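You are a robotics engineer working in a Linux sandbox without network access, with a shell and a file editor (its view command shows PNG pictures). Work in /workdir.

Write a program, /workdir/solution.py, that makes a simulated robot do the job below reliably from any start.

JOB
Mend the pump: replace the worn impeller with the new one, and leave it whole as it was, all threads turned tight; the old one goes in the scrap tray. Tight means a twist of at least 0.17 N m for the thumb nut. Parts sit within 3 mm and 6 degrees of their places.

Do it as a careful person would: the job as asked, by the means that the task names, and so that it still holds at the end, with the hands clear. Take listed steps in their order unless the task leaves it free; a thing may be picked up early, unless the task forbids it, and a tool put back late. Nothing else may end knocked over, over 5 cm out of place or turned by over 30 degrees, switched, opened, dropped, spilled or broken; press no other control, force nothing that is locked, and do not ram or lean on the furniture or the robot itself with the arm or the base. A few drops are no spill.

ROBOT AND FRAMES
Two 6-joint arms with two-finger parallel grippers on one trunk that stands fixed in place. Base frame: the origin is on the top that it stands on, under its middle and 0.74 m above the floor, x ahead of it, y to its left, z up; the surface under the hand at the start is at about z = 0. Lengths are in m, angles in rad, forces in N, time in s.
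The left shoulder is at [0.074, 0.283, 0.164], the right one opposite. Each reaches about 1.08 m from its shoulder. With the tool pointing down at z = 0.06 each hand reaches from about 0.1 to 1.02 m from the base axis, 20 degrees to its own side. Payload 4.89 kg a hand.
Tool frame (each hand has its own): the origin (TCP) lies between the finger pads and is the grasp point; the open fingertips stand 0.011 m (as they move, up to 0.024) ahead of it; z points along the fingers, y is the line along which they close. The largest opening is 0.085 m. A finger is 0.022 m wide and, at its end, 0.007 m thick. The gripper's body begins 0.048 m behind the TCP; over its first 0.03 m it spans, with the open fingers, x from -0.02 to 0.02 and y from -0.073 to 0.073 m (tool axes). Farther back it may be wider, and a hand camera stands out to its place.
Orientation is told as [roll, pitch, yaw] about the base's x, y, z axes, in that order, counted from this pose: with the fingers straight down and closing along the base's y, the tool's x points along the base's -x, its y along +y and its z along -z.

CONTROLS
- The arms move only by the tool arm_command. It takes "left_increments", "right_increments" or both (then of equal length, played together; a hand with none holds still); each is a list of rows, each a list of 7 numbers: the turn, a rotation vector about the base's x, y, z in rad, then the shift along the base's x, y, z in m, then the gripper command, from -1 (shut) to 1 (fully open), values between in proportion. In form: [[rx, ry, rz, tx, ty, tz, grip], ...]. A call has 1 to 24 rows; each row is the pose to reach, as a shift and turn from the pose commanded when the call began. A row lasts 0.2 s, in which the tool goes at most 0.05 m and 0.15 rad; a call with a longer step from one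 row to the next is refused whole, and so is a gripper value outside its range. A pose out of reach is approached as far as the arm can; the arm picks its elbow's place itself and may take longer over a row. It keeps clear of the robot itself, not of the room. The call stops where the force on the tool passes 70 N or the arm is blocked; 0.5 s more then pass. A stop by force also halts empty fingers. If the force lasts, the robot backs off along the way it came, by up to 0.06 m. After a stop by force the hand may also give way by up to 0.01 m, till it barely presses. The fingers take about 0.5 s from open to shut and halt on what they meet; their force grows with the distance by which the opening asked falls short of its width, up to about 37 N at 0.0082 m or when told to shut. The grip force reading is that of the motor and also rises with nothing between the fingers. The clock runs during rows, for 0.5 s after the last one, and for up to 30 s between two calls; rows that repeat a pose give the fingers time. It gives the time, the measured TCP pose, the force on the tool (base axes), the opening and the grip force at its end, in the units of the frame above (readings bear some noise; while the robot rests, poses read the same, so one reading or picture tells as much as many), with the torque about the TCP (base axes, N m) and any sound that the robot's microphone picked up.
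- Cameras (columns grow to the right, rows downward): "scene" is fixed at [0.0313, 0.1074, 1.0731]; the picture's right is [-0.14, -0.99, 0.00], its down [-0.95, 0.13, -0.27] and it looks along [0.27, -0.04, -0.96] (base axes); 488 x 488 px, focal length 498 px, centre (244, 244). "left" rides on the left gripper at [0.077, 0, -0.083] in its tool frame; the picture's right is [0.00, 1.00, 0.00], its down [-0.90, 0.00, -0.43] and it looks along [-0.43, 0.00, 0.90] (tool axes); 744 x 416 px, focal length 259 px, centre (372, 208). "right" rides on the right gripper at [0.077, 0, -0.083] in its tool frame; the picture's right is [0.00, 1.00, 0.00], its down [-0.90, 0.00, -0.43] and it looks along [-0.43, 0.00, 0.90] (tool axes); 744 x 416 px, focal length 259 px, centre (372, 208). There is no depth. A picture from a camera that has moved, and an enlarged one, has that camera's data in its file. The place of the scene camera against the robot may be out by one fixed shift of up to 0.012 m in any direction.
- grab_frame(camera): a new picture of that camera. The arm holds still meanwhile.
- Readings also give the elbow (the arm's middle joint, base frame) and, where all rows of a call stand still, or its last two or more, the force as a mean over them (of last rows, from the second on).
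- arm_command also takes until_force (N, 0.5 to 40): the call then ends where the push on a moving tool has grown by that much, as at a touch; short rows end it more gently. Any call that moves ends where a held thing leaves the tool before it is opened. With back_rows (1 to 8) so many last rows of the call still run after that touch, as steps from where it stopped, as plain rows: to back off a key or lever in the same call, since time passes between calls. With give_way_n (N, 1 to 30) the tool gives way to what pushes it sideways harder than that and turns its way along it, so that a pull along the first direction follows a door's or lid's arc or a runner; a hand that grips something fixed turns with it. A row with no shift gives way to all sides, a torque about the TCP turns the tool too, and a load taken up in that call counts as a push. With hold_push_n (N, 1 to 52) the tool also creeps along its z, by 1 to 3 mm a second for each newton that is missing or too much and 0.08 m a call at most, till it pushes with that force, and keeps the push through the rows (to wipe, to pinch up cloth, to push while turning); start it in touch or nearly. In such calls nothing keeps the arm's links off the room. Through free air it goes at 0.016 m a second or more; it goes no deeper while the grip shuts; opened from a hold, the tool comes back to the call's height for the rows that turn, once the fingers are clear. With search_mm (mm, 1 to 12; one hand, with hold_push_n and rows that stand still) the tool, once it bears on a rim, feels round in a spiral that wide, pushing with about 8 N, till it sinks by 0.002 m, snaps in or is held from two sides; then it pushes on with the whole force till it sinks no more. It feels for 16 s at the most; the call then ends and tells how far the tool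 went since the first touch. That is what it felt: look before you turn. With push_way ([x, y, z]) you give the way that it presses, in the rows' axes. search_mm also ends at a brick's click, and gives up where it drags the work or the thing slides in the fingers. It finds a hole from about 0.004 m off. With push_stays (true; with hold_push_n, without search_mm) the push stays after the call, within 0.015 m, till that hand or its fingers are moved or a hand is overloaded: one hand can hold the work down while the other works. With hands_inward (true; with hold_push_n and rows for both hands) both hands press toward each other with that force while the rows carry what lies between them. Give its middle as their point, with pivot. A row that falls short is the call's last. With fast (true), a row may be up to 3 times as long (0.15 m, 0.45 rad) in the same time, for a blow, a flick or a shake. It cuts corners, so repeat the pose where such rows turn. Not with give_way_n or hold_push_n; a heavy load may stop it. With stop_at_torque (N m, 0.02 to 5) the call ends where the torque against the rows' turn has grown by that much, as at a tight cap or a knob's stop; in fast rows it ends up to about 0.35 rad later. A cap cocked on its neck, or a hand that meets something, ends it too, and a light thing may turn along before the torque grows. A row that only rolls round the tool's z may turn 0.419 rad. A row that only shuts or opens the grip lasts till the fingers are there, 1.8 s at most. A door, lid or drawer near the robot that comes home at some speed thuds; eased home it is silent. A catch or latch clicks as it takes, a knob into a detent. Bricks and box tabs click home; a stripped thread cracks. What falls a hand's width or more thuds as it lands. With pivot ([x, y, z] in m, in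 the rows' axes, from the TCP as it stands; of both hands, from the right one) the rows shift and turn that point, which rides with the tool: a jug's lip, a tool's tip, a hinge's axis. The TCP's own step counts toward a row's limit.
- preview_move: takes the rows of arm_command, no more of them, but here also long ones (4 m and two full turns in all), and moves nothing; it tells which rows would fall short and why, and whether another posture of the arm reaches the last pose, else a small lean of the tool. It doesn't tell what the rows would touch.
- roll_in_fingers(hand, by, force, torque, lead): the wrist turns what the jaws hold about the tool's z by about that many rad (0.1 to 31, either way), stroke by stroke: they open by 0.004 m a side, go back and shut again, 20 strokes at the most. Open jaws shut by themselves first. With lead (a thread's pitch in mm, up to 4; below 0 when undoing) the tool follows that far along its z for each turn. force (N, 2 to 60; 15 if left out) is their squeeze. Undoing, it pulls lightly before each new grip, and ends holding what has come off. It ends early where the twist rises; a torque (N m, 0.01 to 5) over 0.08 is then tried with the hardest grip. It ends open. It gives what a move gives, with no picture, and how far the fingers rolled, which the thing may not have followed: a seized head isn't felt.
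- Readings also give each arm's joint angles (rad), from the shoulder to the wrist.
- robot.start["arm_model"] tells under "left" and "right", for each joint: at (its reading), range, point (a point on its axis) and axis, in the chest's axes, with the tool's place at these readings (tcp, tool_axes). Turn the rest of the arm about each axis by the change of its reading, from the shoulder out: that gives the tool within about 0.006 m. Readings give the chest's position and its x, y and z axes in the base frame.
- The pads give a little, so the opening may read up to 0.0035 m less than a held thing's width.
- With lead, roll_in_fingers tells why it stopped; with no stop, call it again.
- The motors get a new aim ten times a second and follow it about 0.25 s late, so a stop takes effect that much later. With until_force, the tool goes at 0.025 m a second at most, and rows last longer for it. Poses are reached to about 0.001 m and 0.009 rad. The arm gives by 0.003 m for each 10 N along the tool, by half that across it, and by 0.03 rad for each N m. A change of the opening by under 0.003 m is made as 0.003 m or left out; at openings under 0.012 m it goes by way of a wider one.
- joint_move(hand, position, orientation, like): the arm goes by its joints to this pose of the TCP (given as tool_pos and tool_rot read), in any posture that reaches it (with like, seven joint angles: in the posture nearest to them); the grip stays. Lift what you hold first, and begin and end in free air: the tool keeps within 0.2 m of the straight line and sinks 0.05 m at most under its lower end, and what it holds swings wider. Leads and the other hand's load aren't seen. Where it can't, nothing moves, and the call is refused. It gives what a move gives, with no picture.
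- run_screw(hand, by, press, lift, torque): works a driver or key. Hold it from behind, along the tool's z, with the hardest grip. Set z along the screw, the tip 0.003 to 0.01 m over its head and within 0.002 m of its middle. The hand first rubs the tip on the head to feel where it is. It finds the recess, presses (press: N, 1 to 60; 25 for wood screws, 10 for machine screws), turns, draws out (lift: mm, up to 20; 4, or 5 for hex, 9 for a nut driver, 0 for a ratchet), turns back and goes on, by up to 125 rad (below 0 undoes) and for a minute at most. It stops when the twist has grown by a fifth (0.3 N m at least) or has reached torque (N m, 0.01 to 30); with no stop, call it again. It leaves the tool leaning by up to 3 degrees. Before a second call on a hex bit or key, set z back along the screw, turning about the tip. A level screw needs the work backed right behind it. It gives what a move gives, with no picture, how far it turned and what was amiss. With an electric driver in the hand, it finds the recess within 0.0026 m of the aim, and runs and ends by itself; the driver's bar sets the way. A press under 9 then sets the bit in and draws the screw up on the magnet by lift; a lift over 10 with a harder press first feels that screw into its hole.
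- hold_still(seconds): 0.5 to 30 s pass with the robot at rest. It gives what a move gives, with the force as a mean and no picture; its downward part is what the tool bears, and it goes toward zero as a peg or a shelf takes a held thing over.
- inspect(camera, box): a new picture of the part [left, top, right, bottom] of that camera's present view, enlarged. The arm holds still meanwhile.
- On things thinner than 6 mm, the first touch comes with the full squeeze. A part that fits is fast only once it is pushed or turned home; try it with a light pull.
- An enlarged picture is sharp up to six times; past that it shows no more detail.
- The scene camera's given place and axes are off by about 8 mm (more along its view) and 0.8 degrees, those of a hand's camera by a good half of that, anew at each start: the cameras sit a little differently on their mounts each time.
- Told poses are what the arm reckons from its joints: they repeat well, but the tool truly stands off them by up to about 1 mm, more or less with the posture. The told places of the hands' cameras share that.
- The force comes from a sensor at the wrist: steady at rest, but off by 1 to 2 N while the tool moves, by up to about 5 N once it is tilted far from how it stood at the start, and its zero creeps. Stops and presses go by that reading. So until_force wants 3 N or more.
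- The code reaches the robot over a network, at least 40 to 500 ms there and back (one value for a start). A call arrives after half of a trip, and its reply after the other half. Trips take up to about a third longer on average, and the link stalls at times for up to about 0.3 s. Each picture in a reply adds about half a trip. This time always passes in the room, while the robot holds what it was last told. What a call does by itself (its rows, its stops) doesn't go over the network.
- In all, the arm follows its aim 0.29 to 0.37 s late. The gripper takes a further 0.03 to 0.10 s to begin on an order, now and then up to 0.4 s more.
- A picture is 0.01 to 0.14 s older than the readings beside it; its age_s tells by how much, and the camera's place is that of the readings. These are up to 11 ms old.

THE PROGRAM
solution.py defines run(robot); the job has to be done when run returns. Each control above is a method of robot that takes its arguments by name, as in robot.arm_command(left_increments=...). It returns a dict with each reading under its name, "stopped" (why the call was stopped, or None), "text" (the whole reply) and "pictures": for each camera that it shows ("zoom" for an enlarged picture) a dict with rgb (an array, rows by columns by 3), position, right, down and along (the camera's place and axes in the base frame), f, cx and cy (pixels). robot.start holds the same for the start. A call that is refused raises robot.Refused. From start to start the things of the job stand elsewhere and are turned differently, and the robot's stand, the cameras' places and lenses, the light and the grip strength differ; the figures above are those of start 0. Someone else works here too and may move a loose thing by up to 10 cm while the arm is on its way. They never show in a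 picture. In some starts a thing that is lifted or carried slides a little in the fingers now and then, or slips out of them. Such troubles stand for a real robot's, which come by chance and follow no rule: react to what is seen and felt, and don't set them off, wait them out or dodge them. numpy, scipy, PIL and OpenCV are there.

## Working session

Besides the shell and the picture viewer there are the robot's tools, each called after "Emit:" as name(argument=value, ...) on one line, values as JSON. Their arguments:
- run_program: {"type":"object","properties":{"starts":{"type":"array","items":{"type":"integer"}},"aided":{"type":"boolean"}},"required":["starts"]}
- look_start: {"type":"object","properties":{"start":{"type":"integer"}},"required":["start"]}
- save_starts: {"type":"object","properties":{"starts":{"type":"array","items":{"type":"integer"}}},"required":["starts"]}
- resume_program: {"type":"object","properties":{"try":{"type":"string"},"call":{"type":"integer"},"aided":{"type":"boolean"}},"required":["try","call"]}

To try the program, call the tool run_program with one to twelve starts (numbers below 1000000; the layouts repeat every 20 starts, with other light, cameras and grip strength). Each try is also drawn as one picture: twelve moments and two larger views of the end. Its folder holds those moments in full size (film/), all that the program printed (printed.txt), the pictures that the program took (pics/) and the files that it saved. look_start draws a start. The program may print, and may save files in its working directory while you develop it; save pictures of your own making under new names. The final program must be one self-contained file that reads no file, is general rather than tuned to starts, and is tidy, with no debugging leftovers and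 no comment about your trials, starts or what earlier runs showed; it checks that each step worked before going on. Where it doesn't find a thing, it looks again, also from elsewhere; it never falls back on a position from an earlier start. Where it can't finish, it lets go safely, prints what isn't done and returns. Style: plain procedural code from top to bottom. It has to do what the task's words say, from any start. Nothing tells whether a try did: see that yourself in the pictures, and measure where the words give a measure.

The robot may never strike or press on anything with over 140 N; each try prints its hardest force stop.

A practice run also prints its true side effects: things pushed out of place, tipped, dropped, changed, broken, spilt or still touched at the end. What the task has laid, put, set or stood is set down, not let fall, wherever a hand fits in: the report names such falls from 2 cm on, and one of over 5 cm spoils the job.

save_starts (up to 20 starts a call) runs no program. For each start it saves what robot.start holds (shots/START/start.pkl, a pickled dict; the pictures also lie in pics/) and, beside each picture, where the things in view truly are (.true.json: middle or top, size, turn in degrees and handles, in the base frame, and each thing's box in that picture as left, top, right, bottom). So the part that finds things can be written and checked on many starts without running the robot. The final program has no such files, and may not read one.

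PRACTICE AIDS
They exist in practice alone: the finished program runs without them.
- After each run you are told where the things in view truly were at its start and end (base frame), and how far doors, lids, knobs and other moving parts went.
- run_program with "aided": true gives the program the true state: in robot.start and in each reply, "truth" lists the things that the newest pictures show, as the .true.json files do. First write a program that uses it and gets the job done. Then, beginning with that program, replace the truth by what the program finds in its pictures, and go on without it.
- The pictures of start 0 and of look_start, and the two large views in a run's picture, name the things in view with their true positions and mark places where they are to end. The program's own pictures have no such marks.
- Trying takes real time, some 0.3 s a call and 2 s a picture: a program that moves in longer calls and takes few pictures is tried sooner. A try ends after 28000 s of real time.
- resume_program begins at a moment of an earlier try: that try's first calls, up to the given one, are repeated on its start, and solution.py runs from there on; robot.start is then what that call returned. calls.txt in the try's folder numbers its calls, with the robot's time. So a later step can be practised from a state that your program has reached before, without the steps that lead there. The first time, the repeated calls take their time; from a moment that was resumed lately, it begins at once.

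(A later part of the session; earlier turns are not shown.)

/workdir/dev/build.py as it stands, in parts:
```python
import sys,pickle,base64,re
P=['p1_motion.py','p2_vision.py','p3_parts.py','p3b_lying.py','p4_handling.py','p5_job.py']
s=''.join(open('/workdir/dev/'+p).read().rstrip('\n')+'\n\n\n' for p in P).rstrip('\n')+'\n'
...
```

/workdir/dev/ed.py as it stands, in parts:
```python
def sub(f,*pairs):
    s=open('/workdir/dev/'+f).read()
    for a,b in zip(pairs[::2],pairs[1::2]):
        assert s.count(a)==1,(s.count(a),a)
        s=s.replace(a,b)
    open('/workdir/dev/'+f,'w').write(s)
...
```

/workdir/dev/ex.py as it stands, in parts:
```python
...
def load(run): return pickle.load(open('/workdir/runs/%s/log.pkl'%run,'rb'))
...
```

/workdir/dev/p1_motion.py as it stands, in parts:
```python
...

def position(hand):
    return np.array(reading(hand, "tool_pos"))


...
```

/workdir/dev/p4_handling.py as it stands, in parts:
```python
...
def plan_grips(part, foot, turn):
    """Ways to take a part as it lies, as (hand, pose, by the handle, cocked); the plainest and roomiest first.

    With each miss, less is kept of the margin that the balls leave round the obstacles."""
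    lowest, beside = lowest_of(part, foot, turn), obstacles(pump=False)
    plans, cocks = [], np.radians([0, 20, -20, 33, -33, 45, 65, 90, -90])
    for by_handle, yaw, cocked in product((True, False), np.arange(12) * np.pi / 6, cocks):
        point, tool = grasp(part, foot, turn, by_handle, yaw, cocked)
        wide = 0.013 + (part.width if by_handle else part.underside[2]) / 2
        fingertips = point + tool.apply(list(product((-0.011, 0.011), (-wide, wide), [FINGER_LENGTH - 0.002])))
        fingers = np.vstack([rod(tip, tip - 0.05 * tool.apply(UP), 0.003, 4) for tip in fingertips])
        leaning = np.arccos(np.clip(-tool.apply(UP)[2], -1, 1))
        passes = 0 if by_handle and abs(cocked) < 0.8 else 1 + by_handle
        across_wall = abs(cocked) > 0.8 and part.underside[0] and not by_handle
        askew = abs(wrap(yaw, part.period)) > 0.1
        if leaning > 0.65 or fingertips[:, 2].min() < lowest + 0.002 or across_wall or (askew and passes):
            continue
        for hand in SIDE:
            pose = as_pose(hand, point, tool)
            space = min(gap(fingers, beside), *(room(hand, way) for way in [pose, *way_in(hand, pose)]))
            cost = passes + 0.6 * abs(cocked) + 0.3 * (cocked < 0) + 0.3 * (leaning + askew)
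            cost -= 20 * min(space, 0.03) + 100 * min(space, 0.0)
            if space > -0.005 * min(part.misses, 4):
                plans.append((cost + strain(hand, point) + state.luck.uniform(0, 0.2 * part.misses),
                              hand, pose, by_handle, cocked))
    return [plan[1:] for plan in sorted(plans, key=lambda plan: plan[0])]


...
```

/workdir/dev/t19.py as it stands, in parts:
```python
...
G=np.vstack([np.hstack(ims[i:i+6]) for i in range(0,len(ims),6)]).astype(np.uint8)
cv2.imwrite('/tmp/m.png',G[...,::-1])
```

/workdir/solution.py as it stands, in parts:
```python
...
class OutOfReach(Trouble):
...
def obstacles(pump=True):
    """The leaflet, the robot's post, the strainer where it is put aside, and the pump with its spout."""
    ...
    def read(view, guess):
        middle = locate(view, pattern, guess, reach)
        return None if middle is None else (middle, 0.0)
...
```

```bash
cd /workdir/runs; for d in 037_*; do [ $d = 037_start137 ] && continue; grep -v -e '^  File' -e '^    ' -e Traceback -e locate -e spin -e 'run_path' -e preview -e TRUE $d/notes.txt | grep -A2 -E " gather .* -0\.0[0-9]+$" | cut -c1-150 | sed "s/^/${d:9} /"; done; echo;  grep -E " gather | grip |fetch" 037_start137/notes.txt | cut -c1-130 | head -30
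```

```text
126  652  892.1 gather nut left ([0.4099 0.0725 0.0423] -2.094 [-0.3023  0.1745  0.    ]) True -0.3491 -0.0119
126  665  912.5 grip [0.4092 0.0724 0.0424] 0.0228
126  676  926.3 down nut [ 0.4036 -0.2939  0.0419]
135 1185 1854.5 gather nut left ([0.1421 0.1306 0.0292] 0.002002 [ 0.0012 -0.576   0.    ]) True -0.576 -0.01205
135 1207 1892.0 likely nut 0.614 [0.155 0.13  0.015]
135 1217 1911.3 shape nut (0.7763 -0.7706) [0.1463 0.1197 0.0133] [ 0.5691  0.822  -0.0225]
135 1227 1938.7 gather nut left ([0.1619 0.1422 0.0296] -2.176 [-0.0185  0.0128  0.    ]) True 1.571 -0.01611
135 1232 1949.0 STOPPED stopped in row 6 (left hand): the force on the tool passed its limit at 70 N (the readings are from after the stop); the commanded
135 1250 1978.5 likely nut 0.6918 [0.155 0.135 0.015]
135 --
135 1280 2033.2 gather nut left ([0.1655 0.1423 0.0295] -2.616 [-0.289   0.4982  0.    ]) True -0.576 -0.00476
135 1293 2056.9 grip [0.1658 0.1427 0.0291] 0.0252
135 1309 2080.3 down nut [0.471  0.435  0.0292]
136 1429 2006.1 gather nut left ([0.39   0.0628 0.0423] -2.096 [-0.4982  0.289   0.    ]) True -0.576 -0.00303
136 1442 2025.9 grip [0.3906 0.0627 0.0429] 0.0228
136 1453 2040.5 down nut [ 0.3258 -0.3103  0.043 ]

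 569  718.5 gather nut right ([ 0.2215 -0.0408  0.0421] 2.094 [ 0.4988  0.288  -0.    ]) True -0.576 0.02729
 582  737.8 grip [ 0.2215 -0.0408  0.043 ] 0.0227
 622  791.5 grip [0.1808 0.0356 0.1795] 0.0282
 666  846.7 fetch out cover 3.588e-05
 698  886.6 fetch out cover 1.978e-05
 725  911.9 fetch out cover 0
 773  965.4 fetch out cover 6.653e-05
 825 1013.0 gather cover left ([0.0883 0.0279 0.0306] 0.9742 [ 0. -0.  0.]) True 0 -0.01773
 834 1031.8 gather cover right ([0.0883 0.0279 0.0306] 0.9742 [ 0. -0.  0.]) True 0 -0.01773
 846 1044.9 fetch out cover 0.000133
 855 1053.2 gather cover left ([0.0883 0.0279 0.0271] -0.5966 [-0. -0.  0.]) True 0 -0.01197
 890 1097.8 fetch out cover 4.954e-05
 902 1118.5 gather cover left ([0.0881 0.0278 0.027 ] 0.9909 [ 0. -0.  0.]) True 0 -0.01741
 919 1138.2 gather cover right ([0.0881 0.0278 0.027 ] 0.9909 [ 0. -0.  0.]) True 0 -0.01741
 963 1197.1 gather cover left ([0.0885 0.0279 0.0305] -0.6113 [-0. -0.  0.]) True 0 -0.0127
1004 1253.3 fetch out cover 2.95e-05
1013 1261.9 gather cover right ([0.0915 0.0202 0.027 ] 0.9676 [ 0. -0.  0.]) True 0 -0.01693
1028 1282.1 gather cover right ([0.0915 0.0202 0.027 ] -0.6032 [-0. -0.  0.]) True 0 -0.0163
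1037 1302.4 gather cover left ([0.0915 0.0202 0.027 ] -0.6032 [-0. -0.  0.]) True 0 -0.0163
1047 1320.6 gather cover left ([0.0915 0.0202 0.027 ] 0.9676 [ 0. -0.  0.]) True 0 -0.01693
1076 1358.0 fetch out cover 0
1085 1379.4 gather cover right ([0.0877 0.0279 0.027 ] 0.9836 [ 0. -0.  0.]) True 0 -0.01693
1093 1392.7 gather cover right ([0.0877 0.0279 0.027 ] -0.5872 [-0. -0.  0.]) True 0 -0.01137
1137 1451.8 gather cover left ([0.0879 0.0276 0.0304] -0.5948 [-0. -0.  0.]) True 0 -0.01179
1175 1507.9 fetch out cover 9.178e-06
1184 1516.2 gather cover right ([0.093 0.019 0.027] 0.9524 [ 0. -0.  0.]) True 0 -0.01729
1197 1536.4 gather cover left ([0.093 0.019 0.027] -0.6184 [-0. -0.  0.]) True 0 -0.01832
1205 1554.8 gather cover right ([0.093 0.019 0.027] -0.6184 [-0. -0.  0.]) True 0 -0.01832
1215 1573.3 gather cover left ([0.093 0.019 0.027] 0.9524 [ 0. -0.  0.]) True 0 -0.01729
1247 1610.2 fetch out cover 3.058e-09
```

```bash
cd /workdir/dev; cat > e_ctx9c.py <<'E'
from ed import *
sub('p4_handling.py',
'''    With each miss, less is kept of the margin that the balls leave round the obstacles."""''',
'''    With each miss, a leaning hand may use more of the margin that the balls leave round the obstacles."""''',
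'''            if space > -0.005 * min(part.misses, 4):''','''            if space > -0.004 * min(part.misses, 3) * (leaning > 0.3):''')
E
python3 e_ctx9c.py; python3 build.py final; cd ..; awk 'length>120' solution.py | head; grep -n -i -E "note\(|peek|DEV|traceback|truth|pickle|open\(" solution.py; python3 -m pyflakes solution.py 2>&1 | head; cp solution.py dev/final_b.py; mkdir -p dev/v7; cp dev/p*.py dev/v7/
```

```text
1881 lines
python3.13: No module named pyflakes
```

Emit:
run_program(starts=[140,141,142,143,144,145,146,147,148,149,150,151])

```text
start 140: the program ran to its end; ended at 1592 s after 1216 calls; force stops 0; side effects: none; picture: runs/038_start140/film.png
truly, at the start (base frame, m): roof cooler pump middle [0.213, 0.062, 0.083], turned -113.0 degrees; new impeller middle [0.296, 0.264, 0.021], turned -8.0 degrees; pump cover middle [0.207, 0.064, 0.159], turned -113.0 degrees; thumb nut middle [0.221, 0.098, 0.167], turned -113.0 degrees; thumb nut middle [0.194, 0.031, 0.167], turned -113.0 degrees; pump strainer middle [0.207, 0.064, 0.167], turned -113.0 degrees; scrap top [0.257, -0.187, 0.004], turned -104.0 degrees; pump leaflet middle [0.577, 0.187, 0.133], turned -91.0 degrees
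truly, at the end (base frame, m): roof cooler pump middle [0.213, 0.061, 0.083], turned -111.0 degrees; new impeller middle [0.208, 0.064, 0.149], turned 140.0 degrees; pump cover middle [0.207, 0.063, 0.159], turned -112.0 degrees; thumb nut middle [0.22, 0.097, 0.167], turned 22.0 degrees; thumb nut middle [0.194, 0.03, 0.167], turned -47.0 degrees; pump strainer middle [0.207, 0.064, 0.167], turned -111.0 degrees; worn impeller middle [0.255, -0.181, 0.016], turned -60.0 degrees; scrap top [0.257, -0.187, 0.004], turned -104.0 degrees
The pump is mended.

start 141: the program ran to its end; ended at 2831 s after 2155 calls; force stops 0; side effects: cp basket on the floor; picture: runs/038_start141/film.png
truly, at the start (base frame, m): roof cooler pump middle [0.22, -0.002, 0.083], turned -98.0 degrees; new impeller middle [0.177, 0.205, 0.017], turned -149.0 degrees; pump cover middle [0.214, -0.001, 0.159], turned -98.0 degrees; thumb nut middle [0.219, 0.035, 0.167], turned -98.0 degrees; thumb nut middle [0.209, -0.036, 0.167], turned -98.0 degrees; pump strainer middle [0.214, -0.001, 0.167], turned -98.0 degrees; scrap top [0.334, -0.204, 0.004], turned -121.0 degrees; pump leaflet middle [0.559, 0.003, 0.133], turned -84.0 degrees
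truly, at the end (base frame, m): roof cooler pump middle [0.222, -0.001, 0.083], turned -101.0 degrees; new impeller middle [0.216, 0.001, 0.149], turned 89.0 degrees; pump cover middle [0.216, 0.001, 0.159], turned -101.0 degrees; thumb nut middle [0.223, 0.036, 0.167], turned -152.0 degrees; thumb nut middle [0.209, -0.035, 0.167], turned -57.0 degrees; worn impeller middle [0.336, -0.199, 0.016], turned -60.0 degrees; scrap top [0.334, -0.204, 0.004], turned -121.0 degrees
Trouble: the nut slipped out of the fingers.
Trouble: the strainer slipped out of the fingers.
Trouble: the strainer was not found.
Trouble: the strainer was not found.
Trouble: the strainer was not found.
Trouble: the strainer was not found.
Not done: snap the strainer on; clear the hands.

start 142: the program ran to its end; ended at 2082 s after 1494 calls; force stops 0; side effects: none; picture: runs/038_start142/film.png
truly, at the start (base frame, m): roof cooler pump middle [0.148, 0.085, 0.083], turned -124.0 degrees; new impeller middle [0.268, 0.343, 0.021], turned 88.0 degrees; pump cover middle [0.142, 0.089, 0.159], turned -124.0 degrees; thumb nut middle [0.163, 0.119, 0.167], turned -124.0 degrees; thumb nut middle [0.122, 0.059, 0.167], turned -124.0 degrees; pump strainer middle [0.142, 0.089, 0.167], turned -124.0 degrees; scrap top [0.348, -0.221, 0.004], turned -89.0 degrees; pump leaflet middle [0.559, 0.145, 0.133], turned -85.0 degrees; scrap tray middle [0.348, -0.221, 0.011], turned -89.0 degrees
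truly, at the end (base frame, m): roof cooler pump middle [0.148, 0.085, 0.083], turned -123.0 degrees; new impeller middle [0.142, 0.088, 0.149], turned 114.0 degrees; pump cover middle [0.142, 0.087, 0.159], turned -123.0 degrees; thumb nut middle [0.162, 0.118, 0.167], turned 138.0 degrees; thumb nut middle [0.123, 0.058, 0.167], turned 49.0 degrees; pump strainer middle [0.142, 0.088, 0.167], turned -122.0 degrees; worn impeller middle [0.348, -0.229, 0.016], turned 90.0 degrees; scrap top [0.348, -0.221, 0.004], turned -89.0 degrees
Trouble: the cover slipped out of the fingers.
Trouble: the nut slipped out of the fingers.
The pump is mended.

start 143: the program ran to its end; ended at 1634 s after 1187 calls; force stops 0; side effects: none; picture: runs/038_start143/film.png
truly, at the start (base frame, m): roof cooler pump middle [0.578, -0.114, 0.083], turned 170.0 degrees; new impeller middle [0.567, -0.377, 0.021], turned -67.0 degrees; pump cover middle [0.579, -0.107, 0.159], turned 170.0 degrees; thumb nut middle [0.614, -0.113, 0.167], turned 170.0 degrees; thumb nut middle [0.543, -0.101, 0.167], turned 170.0 degrees; pump strainer middle [0.579, -0.107, 0.167], turned 170.0 degrees; scrap top [0.513, 0.175, 0.004], turned 110.0 degrees; scrap tray middle [0.513, 0.175, 0.011], turned 110.0 degrees; pump leaflet middle [0.305, -0.125, 0.133], turned 93.0 degrees; teapot crown middle [0.75, 0.19, 0.018], turned 95.0 degrees; spares board middle [0.572, -0.404, 0.01], turned 109.0 degrees
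truly, at the end (base frame, m): roof cooler pump middle [0.578, -0.114, 0.083], turned 170.0 degrees; new impeller middle [0.579, -0.108, 0.149], turned -168.0 degrees; pump cover middle [0.578, -0.108, 0.159], turned 170.0 degrees; thumb nut middle [0.614, -0.114, 0.167], turned -164.0 degrees; thumb nut middle [0.543, -0.102, 0.167], turned 104.0 degrees; pump strainer middle [0.579, -0.108, 0.167], turned 171.0 degrees; worn impeller middle [0.513, 0.169, 0.016], turned 91.0 degrees; scrap top [0.513, 0.175, 0.004], turned 110.0 degrees
The pump is mended.

start 144: the program ran to its end; ended at 1812 s after 1189 calls; force stops 0; side effects: none; picture: runs/038_start144/film.png
truly, at the start (base frame, m): roof cooler pump middle [0.204, 0.083, 0.083], turned -88.0 degrees; new impeller middle [0.276, 0.347, 0.021], turned 109.0 degrees; pump cover middle [0.197, 0.083, 0.159], turned -88.0 degrees; thumb nut middle [0.196, 0.119, 0.167], turned -88.0 degrees; thumb nut middle [0.198, 0.047, 0.167], turned -88.0 degrees; pump strainer middle [0.197, 0.083, 0.167], turned -88.0 degrees; scrap top [0.31, -0.196, 0.004], turned -94.0 degrees; pump leaflet middle [0.564, 0.049, 0.133], turned -89.0 degrees; scrap tray middle [0.31, -0.196, 0.011], turned -94.0 degrees
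truly, at the end (base frame, m): roof cooler pump middle [0.204, 0.083, 0.083], turned -89.0 degrees; new impeller middle [0.198, 0.083, 0.149], turned -69.0 degrees; pump cover middle [0.198, 0.084, 0.159], turned -89.0 degrees; thumb nut middle [0.197, 0.119, 0.167], turned 38.0 degrees; thumb nut middle [0.199, 0.047, 0.167], turned -18.0 degrees; pump strainer middle [0.198, 0.083, 0.167], turned -89.0 degrees; worn impeller middle [0.306, -0.19, 0.016], turned -60.0 degrees; scrap top [0.31, -0.196, 0.004], turned -94.0 degrees
The pump is mended.

start 145: the program ran to its end; ended at 1679 s after 1185 calls; force stops 0; side effects: none; picture: runs/038_start145/film.png
truly, at the start (base frame, m): roof cooler pump middle [0.34, 0.043, 0.083], turned -67.0 degrees; new impeller middle [0.328, 0.219, 0.021], turned 6.0 degrees; pump cover middle [0.334, 0.041, 0.159], turned -67.0 degrees; thumb nut middle [0.348, 0.008, 0.167], turned -67.0 degrees; pump strainer middle [0.334, 0.041, 0.167], turned -67.0 degrees; scrap top [0.306, -0.23, 0.004], turned -108.0 degrees; pump leaflet middle [0.555, 0.109, 0.133], turned -83.0 degrees; scrap tray middle [0.306, -0.23, 0.011], turned -108.0 degrees
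truly, at the end (base frame, m): roof cooler pump middle [0.339, 0.044, 0.083], turned -67.0 degrees; new impeller middle [0.333, 0.041, 0.149], turned -150.0 degrees; pump cover middle [0.333, 0.041, 0.159], turned -68.0 degrees; thumb nut middle [0.319, 0.074, 0.167], turned -10.0 degrees; thumb nut middle [0.347, 0.008, 0.167], turned 10.0 degrees; pump strainer middle [0.333, 0.041, 0.167], turned -67.0 degrees; worn impeller middle [0.306, -0.223, 0.016], turned -88.0 degrees; scrap top [0.306, -0.23, 0.004], turned -108.0 degrees
The pump is mended.

start 146: the program ran to its end; ended at 1673 s after 1162 calls; force stops 0; side effects: none; picture: runs/038_start146/film.png
truly, at the start (base frame, m): roof cooler pump middle [0.336, 0.056, 0.083], turned -132.0 degrees; new impeller middle [0.335, 0.263, 0.021], turned -171.0 degrees; pump cover middle [0.331, 0.06, 0.159], turned -132.0 degrees; thumb nut middle [0.355, 0.087, 0.167], turned -132.0 degrees; thumb nut middle [0.307, 0.034, 0.167], turned -132.0 degrees; pump strainer middle [0.331, 0.06, 0.167], turned -132.0 degrees; scrap top [0.279, -0.224, 0.004], turned -103.0 degrees; pump leaflet middle [0.557, 0.082, 0.133], turned -90.0 degrees; scrap tray middle [0.279, -0.224, 0.011], turned -103.0 degrees
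truly, at the end (base frame, m): roof cooler pump middle [0.335, 0.057, 0.083], turned -134.0 degrees; new impeller middle [0.331, 0.061, 0.149], turned -49.0 degrees; pump cover middle [0.331, 0.062, 0.159], turned -134.0 degrees; thumb nut middle [0.356, 0.087, 0.167], turned -31.0 degrees; thumb nut middle [0.306, 0.036, 0.167], turned -46.0 degrees; pump strainer middle [0.331, 0.061, 0.167], turned -134.0 degrees; worn impeller middle [0.279, -0.217, 0.016], turned -90.0 degrees; scrap top [0.279, -0.224, 0.004], turned -103.0 degrees
The pump is mended.

start 147: the program ran to its end; ended at 1946 s after 1207 calls; force stops 0; side effects: none; picture: runs/038_start147/film.png
truly, at the start (base frame, m): roof cooler pump middle [0.19, 0.012, 0.083], turned -151.0 degrees; new impeller middle [0.195, 0.192, 0.018], turned -96.0 degrees; pump cover middle [0.187, 0.017, 0.159], turned -151.0 degrees; thumb nut middle [0.219, 0.035, 0.167], turned -151.0 degrees; pump strainer middle [0.187, 0.017, 0.167], turned -151.0 degrees; scrap top [0.291, -0.216, 0.004], turned -77.0 degrees; pump leaflet middle [0.576, 0.099, 0.133], turned -88.0 degrees
truly, at the end (base frame, m): roof cooler pump middle [0.192, 0.012, 0.083], turned -150.0 degrees; new impeller middle [0.189, 0.017, 0.149], turned -109.0 degrees; pump cover middle [0.189, 0.018, 0.159], turned -149.0 degrees; thumb nut middle [0.22, 0.036, 0.167], turned -32.0 degrees; thumb nut middle [0.157, 0.0, 0.167], turned -55.0 degrees; pump strainer middle [0.189, 0.018, 0.167], turned -150.0 degrees; worn impeller middle [0.29, -0.212, 0.016], turned -60.0 degrees; scrap top [0.291, -0.216, 0.004], turned -77.0 degrees
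The pump is mended.

start 148: the program ran to its end; ended at 1748 s after 1260 calls; force stops 0; side effects: none; picture: runs/038_start148/film.png
truly, at the start (base frame, m): roof cooler pump middle [0.689, -0.036, 0.083], turned 25.0 degrees; new impeller middle [0.523, -0.19, 0.02], turned -61.0 degrees; pump cover middle [0.691, -0.042, 0.159], turned 25.0 degrees; thumb nut middle [0.659, -0.057, 0.167], turned 25.0 degrees; thumb nut middle [0.724, -0.027, 0.167], turned 25.0 degrees; pump strainer middle [0.691, -0.042, 0.167], turned 25.0 degrees; scrap top [0.524, 0.207, 0.004], turned 122.0 degrees; spares board middle [0.553, -0.333, 0.01], turned 96.0 degrees; scrap tray middle [0.524, 0.207, 0.011], turned 122.0 degrees; pump leaflet middle [0.277, 0.01, 0.133], turned 93.0 degrees
truly, at the end (base frame, m): roof cooler pump middle [0.687, -0.036, 0.083], turned 23.0 degrees; new impeller middle [0.69, -0.043, 0.149], turned -3.0 degrees; pump cover middle [0.69, -0.043, 0.159], turned 23.0 degrees; thumb nut middle [0.657, -0.056, 0.167], turned 82.0 degrees; thumb nut middle [0.723, -0.028, 0.167], turned -101.0 degrees; pump strainer middle [0.69, -0.042, 0.167], turned -36.0 degrees; worn impeller middle [0.524, 0.2, 0.016], turned -95.0 degrees; scrap top [0.524, 0.207, 0.004], turned 122.0 degrees
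Trouble: the strainer slipped out of the fingers.
The pump is mended.

start 149: the program ran to its end; ended at 1995 s after 1254 calls; force stops 0; side effects: none; picture: runs/038_start149/film.png
truly, at the start (base frame, m): roof cooler pump middle [0.654, -0.066, 0.083], turned 140.0 degrees; new impeller middle [0.633, -0.328, 0.021], turned -134.0 degrees; pump cover middle [0.658, -0.061, 0.159], turned 140.0 degrees; thumb nut middle [0.686, -0.085, 0.167], turned 140.0 degrees; thumb nut middle [0.631, -0.038, 0.167], turned 140.0 degrees; pump strainer middle [0.658, -0.061, 0.167], turned 140.0 degrees; scrap top [0.505, 0.17, 0.004], turned 56.0 degrees; scrap tray middle [0.505, 0.17, 0.011], turned 56.0 degrees; teapot crown middle [0.75, 0.19, 0.018], turned 95.0 degrees; pump leaflet middle [0.284, -0.028, 0.133], turned 90.0 degrees; spares board middle [0.548, -0.388, 0.01], turned 85.0 degrees
truly, at the end (base frame, m): roof cooler pump middle [0.653, -0.066, 0.083], turned 139.0 degrees; new impeller middle [0.657, -0.062, 0.149], turned 95.0 degrees; pump cover middle [0.657, -0.061, 0.159], turned 139.0 degrees; thumb nut middle [0.685, -0.085, 0.167], turned -59.0 degrees; thumb nut middle [0.63, -0.038, 0.167], turned 18.0 degrees; pump strainer middle [0.657, -0.061, 0.167], turned 139.0 degrees; worn impeller middle [0.506, 0.173, 0.016], turned -100.0 degrees; scrap top [0.505, 0.17, 0.004], turned 56.0 degrees
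Trouble: the nut slipped out of the fingers.
The pump is mended.

start 150: the program ran to its end; ended at 1651 s after 1340 calls; force stops 0; side effects: none; picture: runs/038_start150/film.png
truly, at the start (base frame, m): roof cooler pump middle [0.202, 0.043, 0.083], turned -154.0 degrees; new impeller middle [0.184, 0.305, 0.021], turned -68.0 degrees; pump cover middle [0.199, 0.048, 0.159], turned -154.0 degrees; thumb nut middle [0.232, 0.064, 0.167], turned -154.0 degrees; thumb nut middle [0.167, 0.033, 0.167], turned -154.0 degrees; pump strainer middle [0.199, 0.048, 0.167], turned -154.0 degrees; scrap top [0.298, -0.201, 0.004], turned -119.0 degrees; pump leaflet middle [0.559, 0.104, 0.133], turned -87.0 degrees
truly, at the end (base frame, m): roof cooler pump middle [0.204, 0.042, 0.083], turned -151.0 degrees; new impeller middle [0.201, 0.047, 0.149], turned -105.0 degrees; pump cover middle [0.201, 0.047, 0.159], turned -151.0 degrees; thumb nut middle [0.233, 0.065, 0.167], turned -102.0 degrees; thumb nut middle [0.17, 0.03, 0.167], turned -57.0 degrees; pump strainer middle [0.201, 0.047, 0.167], turned -151.0 degrees; worn impeller middle [0.299, -0.197, 0.016], turned -60.0 degrees; scrap top [0.298, -0.201, 0.004], turned -119.0 degrees
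The pump is mended.

start 151: the program ran to its end; ended at 1901 s after 1210 calls; force stops 0; side effects: none; picture: runs/038_start151/film.png
truly, at the start (base frame, m): roof cooler pump middle [0.18, -0.088, 0.083], turned 83.0 degrees; new impeller middle [-0.104, -0.227, 0.021], turned -150.0 degrees; pump cover middle [0.186, -0.089, 0.159], turned 83.0 degrees; thumb nut middle [0.182, -0.124, 0.167], turned 83.0 degrees; thumb nut middle [0.191, -0.053, 0.167], turned 83.0 degrees; pump strainer middle [0.186, -0.089, 0.167], turned 83.0 degrees; scrap top [0.156, 0.165, 0.004], turned 33.0 degrees; teapot crown middle [0.382, 0.028, 0.018], turned 51.0 degrees
truly, at the end (base frame, m): roof cooler pump middle [0.179, -0.089, 0.083], turned 82.0 degrees; new impeller middle [0.185, -0.089, 0.149], turned 16.0 degrees; pump cover middle [0.185, -0.089, 0.159], turned 83.0 degrees; thumb nut middle [0.18, -0.125, 0.167], turned -17.0 degrees; thumb nut middle [0.19, -0.054, 0.167], turned -54.0 degrees; pump strainer middle [0.185, -0.089, 0.167], turned 82.0 degrees; worn impeller middle [0.152, 0.157, 0.016], turned 58.0 degrees; scrap top [0.156, 0.165, 0.004], turned 33.0 degrees
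The pump is mended.
```

View /workdir/runs/038_start141/film.png

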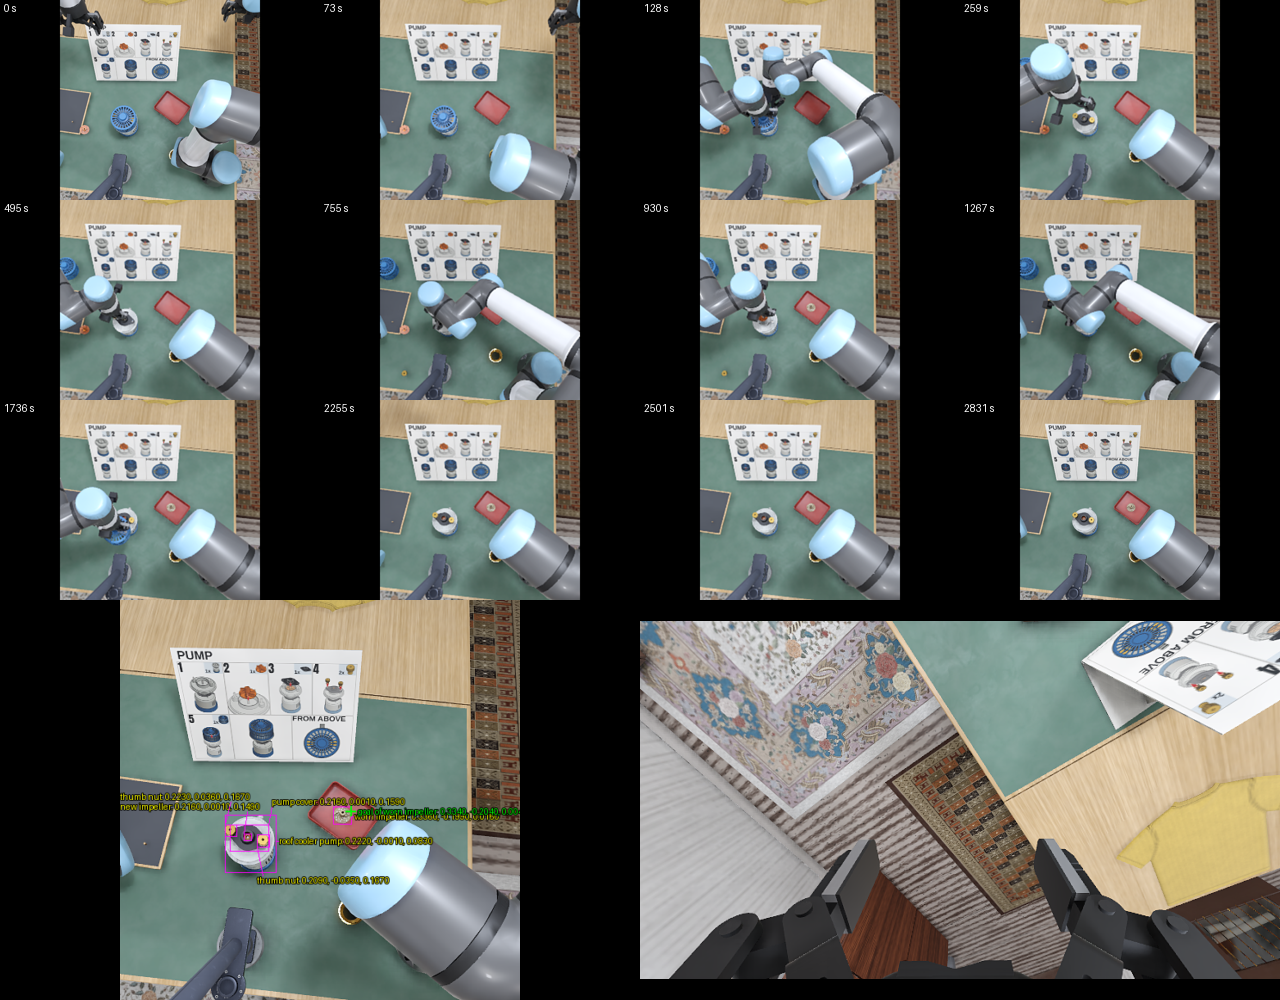

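```bash
cd /workdir/runs/038_start141; ls pics | wc -l; ls pics | grep png | sed -n '1,400p' | tr '\n' ' ' | fold -w 200 | head -40; ls film; cat printed.txt
```

```text
624
000_left.png 000_right.png 000_scene.png 010_left.png 014_left.png 019_left.png 025_right.png 030_right.png 034_right.png 037_scene.png 043_zoom.png 046_zoom.png 051_zoom.png 055_zoom.png 060_zoom.png
 072_zoom.png 076_zoom.png 080_zoom.png 085_zoom.png 089_zoom.png 097_left.png 1001_zoom.png 1005_zoom.png 1022_zoom.png 1026_zoom.png 1038_zoom.png 1042_zoom.png 1051_zoom.png 1055_zoom.png 1067_zoom
.png 1071_zoom.png 1084_zoom.png 1088_zoom.png 1100_zoom.png 1104_zoom.png 1114_zoom.png 1118_zoom.png 1131_zoom.png 1135_zoom.png 1161_zoom.png 1164_zoom.png 1168_zoom.png 1186_zoom.png 1190_zoom.png
 1209_zoom.png 1213_zoom.png 1225_zoom.png 1229_zoom.png 1241_zoom.png 1245_zoom.png 1254_zoom.png 1259_zoom.png 1271_zoom.png 1275_zoom.png 1287_zoom.png 1291_zoom.png 1304_zoom.png 1308_zoom.png 132
1_zoom.png 1325_zoom.png 135_left.png 1366_zoom.png 1369_zoom.png 1373_zoom.png 1392_zoom.png 1397_zoom.png 1398_zoom.png 1406_zoom.png 1421_left.png 1435_zoom.png 1438_zoom.png 1442_zoom.png 1458_zoo
m.png 1472_right.png 1476_right.png 1480_right.png 1494_zoom.png 1497_zoom.png 1506_zoom.png 1509_zoom.png 150_zoom.png 1515_left.png 1519_left.png 1523_left.png 1537_zoom.png 153_zoom.png 1547_zoom.p
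ng 1559_zoom.png 1562_zoom.png 1568_right.png 156_zoom.png 1572_right.png 1576_right.png 1582_zoom.png 1589_zoom.png 1592_zoom.png 1599_left.png 159_zoom.png 1603_left.png 1609_right.png 1613_right.pn
g 1617_right.png 1622_left.png 1626_left.png 1630_left.png 1635_right.png 1639_right.png 163_zoom.png 1643_right.png 1650_right.png 1654_right.png 1658_right.png 166_zoom.png 1672_zoom.png 1675_zoom.p
ng 1684_zoom.png 1687_zoom.png 1694_left.png 1698_left.png 169_zoom.png 1702_left.png 1715_zoom.png 1725_zoom.png 1734_zoom.png 173_zoom.png 1741_zoom.png 1744_zoom.png 1751_right.png 1755_right.png 1
759_right.png 1765_zoom.png 1768_zoom.png 176_zoom.png 1775_zoom.png 1783_left.png 1787_left.png 1791_left.png 1796_right.png 179_zoom.png 1800_right.png 1804_right.png 1809_left.png 1813_left.png 181
7_left.png 1822_right.png 1826_right.png 182_zoom.png 1830_right.png 1837_right.png 1841_right.png 1845_right.png 1859_zoom.png 1862_zoom.png 1873_zoom.png 1880_zoom.png 1883_zoom.png 1890_left.png 18
94_left.png 1898_left.png 1911_zoom.png 1921_zoom.png 192_zoom.png 1934_zoom.png 1941_zoom.png 1948_zoom.png 1951_zoom.png 1957_right.png 195_zoom.png 1961_right.png 1965_right.png 1971_zoom.png 1978_
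zoom.png 1981_zoom.png 1989_left.png 198_zoom.png 1993_left.png 1998_right.png 2002_right.png 2006_right.png 2011_left.png 2015_left.png 2019_left.png 201_zoom.png 2024_right.png 2028_right.png 2032_r
ight.png 2039_right.png 2043_right.png 2047_right.png 205_zoom.png 2061_zoom.png 2064_zoom.png 2073_zoom.png 2076_zoom.png 2082_left.png 2087_left.png 208_zoom.png 2091_left.png 2104_zoom.png 2114_zoo
m.png 211_zoom.png 2126_zoom.png 2129_zoom.png 2135_right.png 2139_right.png 2143_right.png 2149_zoom.png 214_zoom.png 2156_zoom.png 2159_zoom.png 2166_left.png 2170_left.png 2175_right.png 2179_right
.png 2183_right.png 2189_zoom.png 218_zoom.png 2200_zoom.png 2207_left.png 2211_left.png 2215_left.png 221_zoom.png 2220_right.png 2224_right.png 2228_right.png 224_zoom.png 232_zoom.png 235_zoom.png 
239_zoom.png 245_zoom.png 249_zoom.png 265_zoom.png 269_zoom.png 282_zoom.png 287_zoom.png 299_zoom.png 304_zoom.png 313_zoom.png 317_zoom.png 330_zoom.png 334_zoom.png 347_zoom.png 351_zoom.png 361_z
oom.png 365_zoom.png 376_zoom.png 380_zoom.png 403_left.png 417_zoom.png 420_zoom.png 424_zoom.png 429_zoom.png 433_zoom.png 452_zoom.png 456_zoom.png 466_zoom.png 470_zoom.png 480_zoom.png 484_zoom.p
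ng 497_zoom.png 501_zoom.png 513_zoom.png 518_zoom.png 530_zoom.png 534_zoom.png 547_zoom.png 551_zoom.png 563_zoom.png 567_zoom.png 593_left.png 606_zoom.png 609_zoom.png 613_zoom.png 632_left.png 64
7_zoom.png 650_zoom.png 654_zoom.png 672_zoom.png 679_zoom.png 686_left.png 690_left.png 695_left.png 701_zoom.png 710_zoom.png 713_zoom.png 737_left.png 752_zoom.png 755_zoom.png 759_zoom.png 777_zoo
m.png 781_zoom.png 806_zoom.png 809_zoom.png 813_zoom.png 830_zoom.png 834_zoom.png 835_zoom.png 840_zoom.png 859_zoom.png 862_zoom.png 867_zoom.png 887_right.png 893_left.png 897_left.png 901_left.pn
g 908_zoom.png 911_zoom.png 914_zoom.png 965_right.png 980_zoom.png 983_zoom.png 987_zoom.png 00_0s.png
01_73s.png
02_128s.png
03_259s.png
04_495s.png
05_755s.png
06_930s.png
07_1267s.png
08_1736s.png
09_2255s.png
10_2501s.png
11_2831s.png
Trouble: the nut slipped out of the fingers.
Trouble: the strainer slipped out of the fingers.
Trouble: the strainer was not found.
Trouble: the strainer was not found.
Trouble: the strainer was not found.
Trouble: the strainer was not found.
Not done: snap the strainer on; clear the hands.
```

```bash
cd /workdir/runs/038_start141; python3 - <<'E'
import cv2,numpy as np,json
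N=['1392_zoom','1397_zoom','1398_zoom','1406_zoom','1421_left','1435_zoom','1438_zoom','1442_zoom','1458_zoom','1472_right','1476_right','1480_right']
ims=[]
for n in N:
    im=cv2.imread('pics/%s.png'%n); j=json.load(open('pics/%s.json'%n)); print(n,np.round(j['position'],3),np.round(j['along'],2))
    s=min(400/im.shape[1],300/im.shape[0]); im=cv2.resize(im,None,fx=s,fy=s); c=np.zeros((300,400,3),np.uint8); c[:im.shape[0],:im.shape[1]]=im
    cv2.putText(c,n,(3,14),0,0.5,(0,255,255),1); ims.append(c)
cv2.imwrite('/tmp/m.png',np.vstack([np.hstack(ims[i:i+4]) for i in (0,4,8)]))
E
sed -n '1385,1468p' calls.txt | awk '{printf "%s:%s:%s ", $1,$2,substr($4,1,4)}' | fold -w 200
```

```text
1392_zoom [0.209 0.002 0.367] [ 0.43 -0.06 -0.9 ]
1397_zoom [0.218 0.    0.367] [-0.43  0.06 -0.9 ]
1398_zoom [0.219 0.    0.367] [-0.43  0.06 -0.9 ]
1406_zoom [ 0.22  -0.076  0.367] [-0.03  0.43 -0.9 ]
1421_left [0.478 0.375 0.367] [-0.04  0.43 -0.9 ]
1435_zoom [0.472 0.438 0.464] [ 0.05 -0.43 -0.9 ]
1438_zoom [0.472 0.439 0.212] [ 0.04 -0.43 -0.9 ]
1442_zoom [0.487 0.286 0.212] [-0.04  0.43 -0.9 ]
1458_zoom [0.21  0.002 0.368] [ 0.42 -0.07 -0.9 ]
1472_right [0.106 0.078 0.533] [ 0.22 -0.37 -0.9 ]
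1476_right [ 0.109 -0.055  0.533] [ 0.2   0.38 -0.9 ]
1480_right [0.222 0.014 0.533] [-0.43 -0.01 -0.9 ]
1385:1828.6:prev 1386:1828.7:prev 1387:1830.3:arm_ 1388:1833.2:arm_ 1389:1834.2:arm_ 1390:1834.3:insp 1391:1834.8:prev 1392:1840.3:arm_ 1393:1841.5:arm_ 1394:1842.7:arm_ 1395:1844.0:arm_ 1396:1845.2:a
rm_ 1397:1845.2:prev 1398:1845.4:prev 1399:1850.9:arm_ 1400:1853.0:arm_ 1401:1854.4:arm_ 1402:1854.5:prev 1403:1858.5:arm_ 1404:1858.5:grab 1405:1858.7:prev 1406:1860.7:arm_ 1407:1861.6:arm_ 1408:1861
.7:grab 1409:1861.9:prev 1410:1863.9:arm_ 1411:1864.8:arm_ 1412:1864.9:grab 1413:1870.9:arm_ 1414:1872.6:arm_ 1415:1874.0:arm_ 1416:1874.1:prev 1417:1874.2:prev 1418:1874.2:prev 1419:1874.3:prev 1420:
1875.3:arm_ 1421:1875.4:prev 1422:1875.5:prev 1423:1875.6:prev 1424:1878.8:arm_ 1425:1880.5:arm_ 1426:1880.6:insp 1427:1880.8:prev 1428:1883.7:arm_ 1429:1883.8:insp 1430:1888.1:arm_ 1431:1889.8:arm_ 1
432:1889.9:prev 1433:1890.0:prev 1434:1890.2:prev 1435:1890.2:prev 1436:1890.4:prev 1437:1892.7:arm_ 1438:1892.8:insp 1439:1893.0:prev 1440:1895.2:arm_ 1441:1895.2:insp 1442:1899.5:arm_ 1443:1901.8:ar
m_ 1444:1901.9:prev 1445:1907.4:arm_ 1446:1912.0:arm_ 1447:1912.1:grab 1448:1912.3:prev 1449:1914.2:arm_ 1450:1915.2:arm_ 1451:1915.3:grab 1452:1915.5:prev 1453:1917.5:arm_ 1454:1918.5:arm_ 1455:1918.
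5:grab 1456:1920.2:arm_ 1457:1920.2:prev 1458:1920.3:prev 1459:1920.4:prev 1460:1920.5:prev 1461:1921.5:arm_ 1462:1921.6:prev 1463:1921.7:prev 1464:1921.8:prev 1465:1927.3:arm_ 1466:1928.4:arm_ 1467:1
930.2:arm_ 1468:1930.2:insp 
```

View /tmp/m.png

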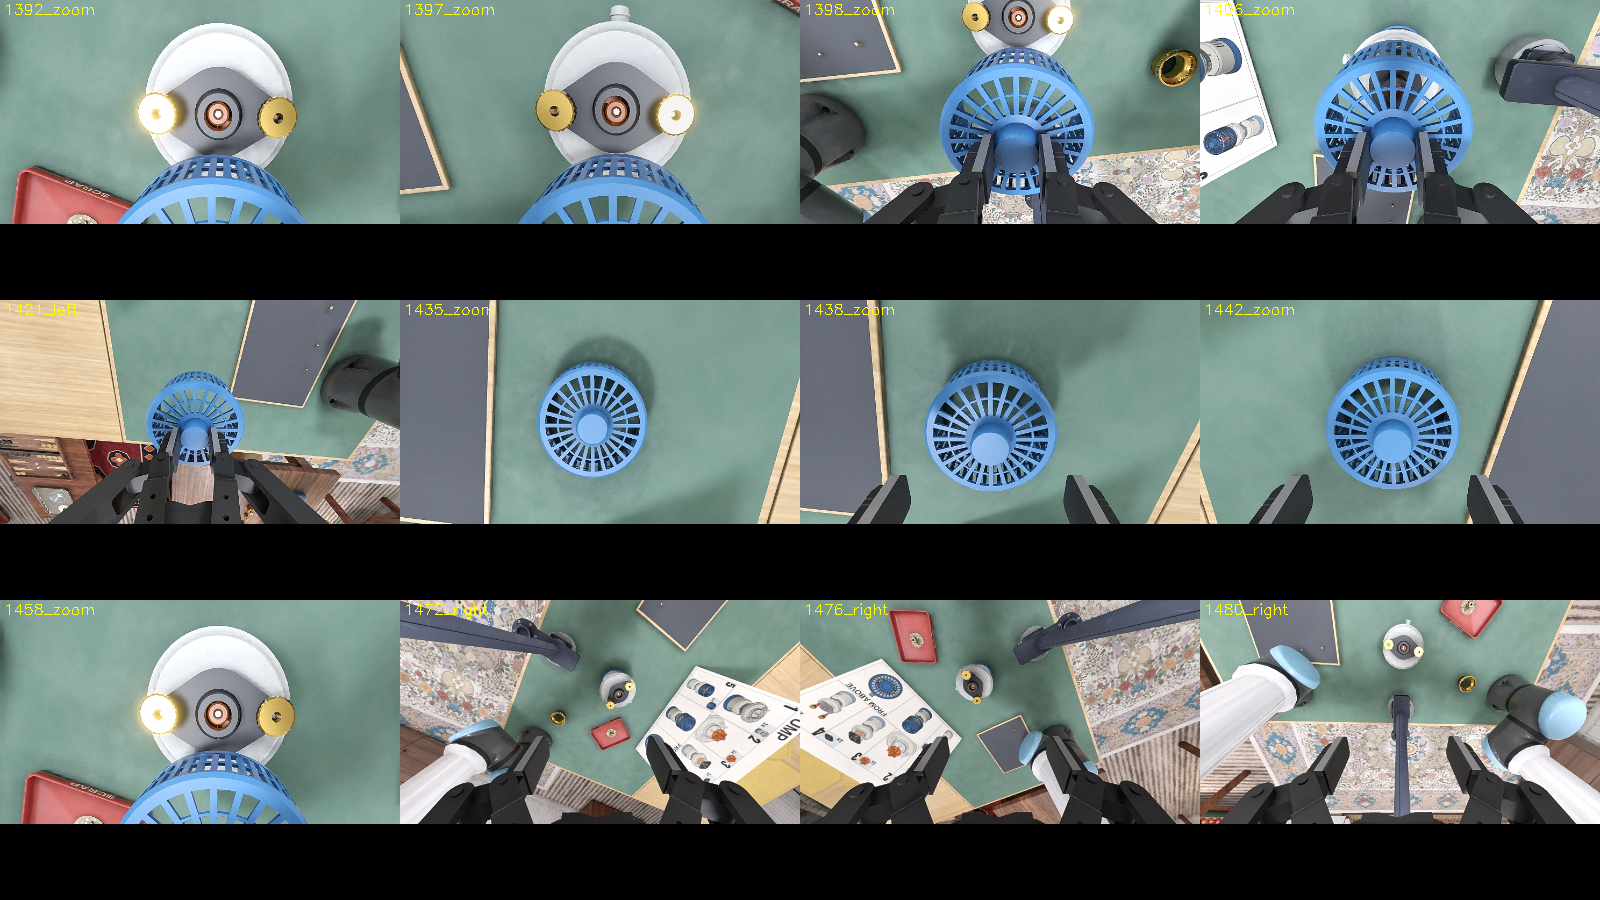

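```bash
cd /workdir; python3 - <<'E'
import ast,re,builtins
s=open('solution.py').read(); t=ast.parse(s)
top=set()
for n in t.body:
    if isinstance(n,(ast.FunctionDef,ast.ClassDef)): top.add(n.name)
    elif isinstance(n,ast.Assign):
        for x in ast.walk(n):
            if isinstance(x,ast.Name) and isinstance(x.ctx,ast.Store): top.add(x.id)
    elif isinstance(n,(ast.Import,ast.ImportFrom)):
        top|={(a.asname or a.name) for a in n.names}
loads={x.id for x in ast.walk(t) if isinstance(x,ast.Name) and isinstance(x.ctx,ast.Load)}
print('unused top-level:',top-loads)
for f in [n for n in t.body if isinstance(n,ast.FunctionDef)]:
    st={x.id for x in ast.walk(f) if isinstance(x,ast.Name) and isinstance(x.ctx,ast.Store)}|{a.arg for x in ast.walk(f) if isinstance(x,ast.arguments) for a in x.args+([x.vararg] if x.vararg else [])+([x.kwarg] if x.kwarg else [])}|{x.name for x in ast.walk(f) if isinstance(x,(ast.FunctionDef,ast.ExceptHandler)) and x is not f}
    ld={x.id for x in ast.walk(f) if isinstance(x,ast.Name) and isinstance(x.ctx,ast.Load)}
    if st-ld-{'_',None}: print('unused in',f.name,st-ld-{'_'})
    if ld-st-top-set(dir(builtins)): print('undefined in',f.name,ld-st-top-set(dir(builtins)))
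print(len(s.splitlines()), max(map(len,s.splitlines())))
E
grep -n "print(" solution.py; cmp solution.py dev/final_b.py && echo same
```

```text
unused top-level: {'run'}
1881 120
1873:                print("Trouble: %s." % trouble)
1875:            print("Not done: %s." % "; ".join(name for name, *_ in steps[count:]))
1879:                print("The hands could not be cleared: %s." % trouble)
1881:    print("The pump is mended.")
same
```

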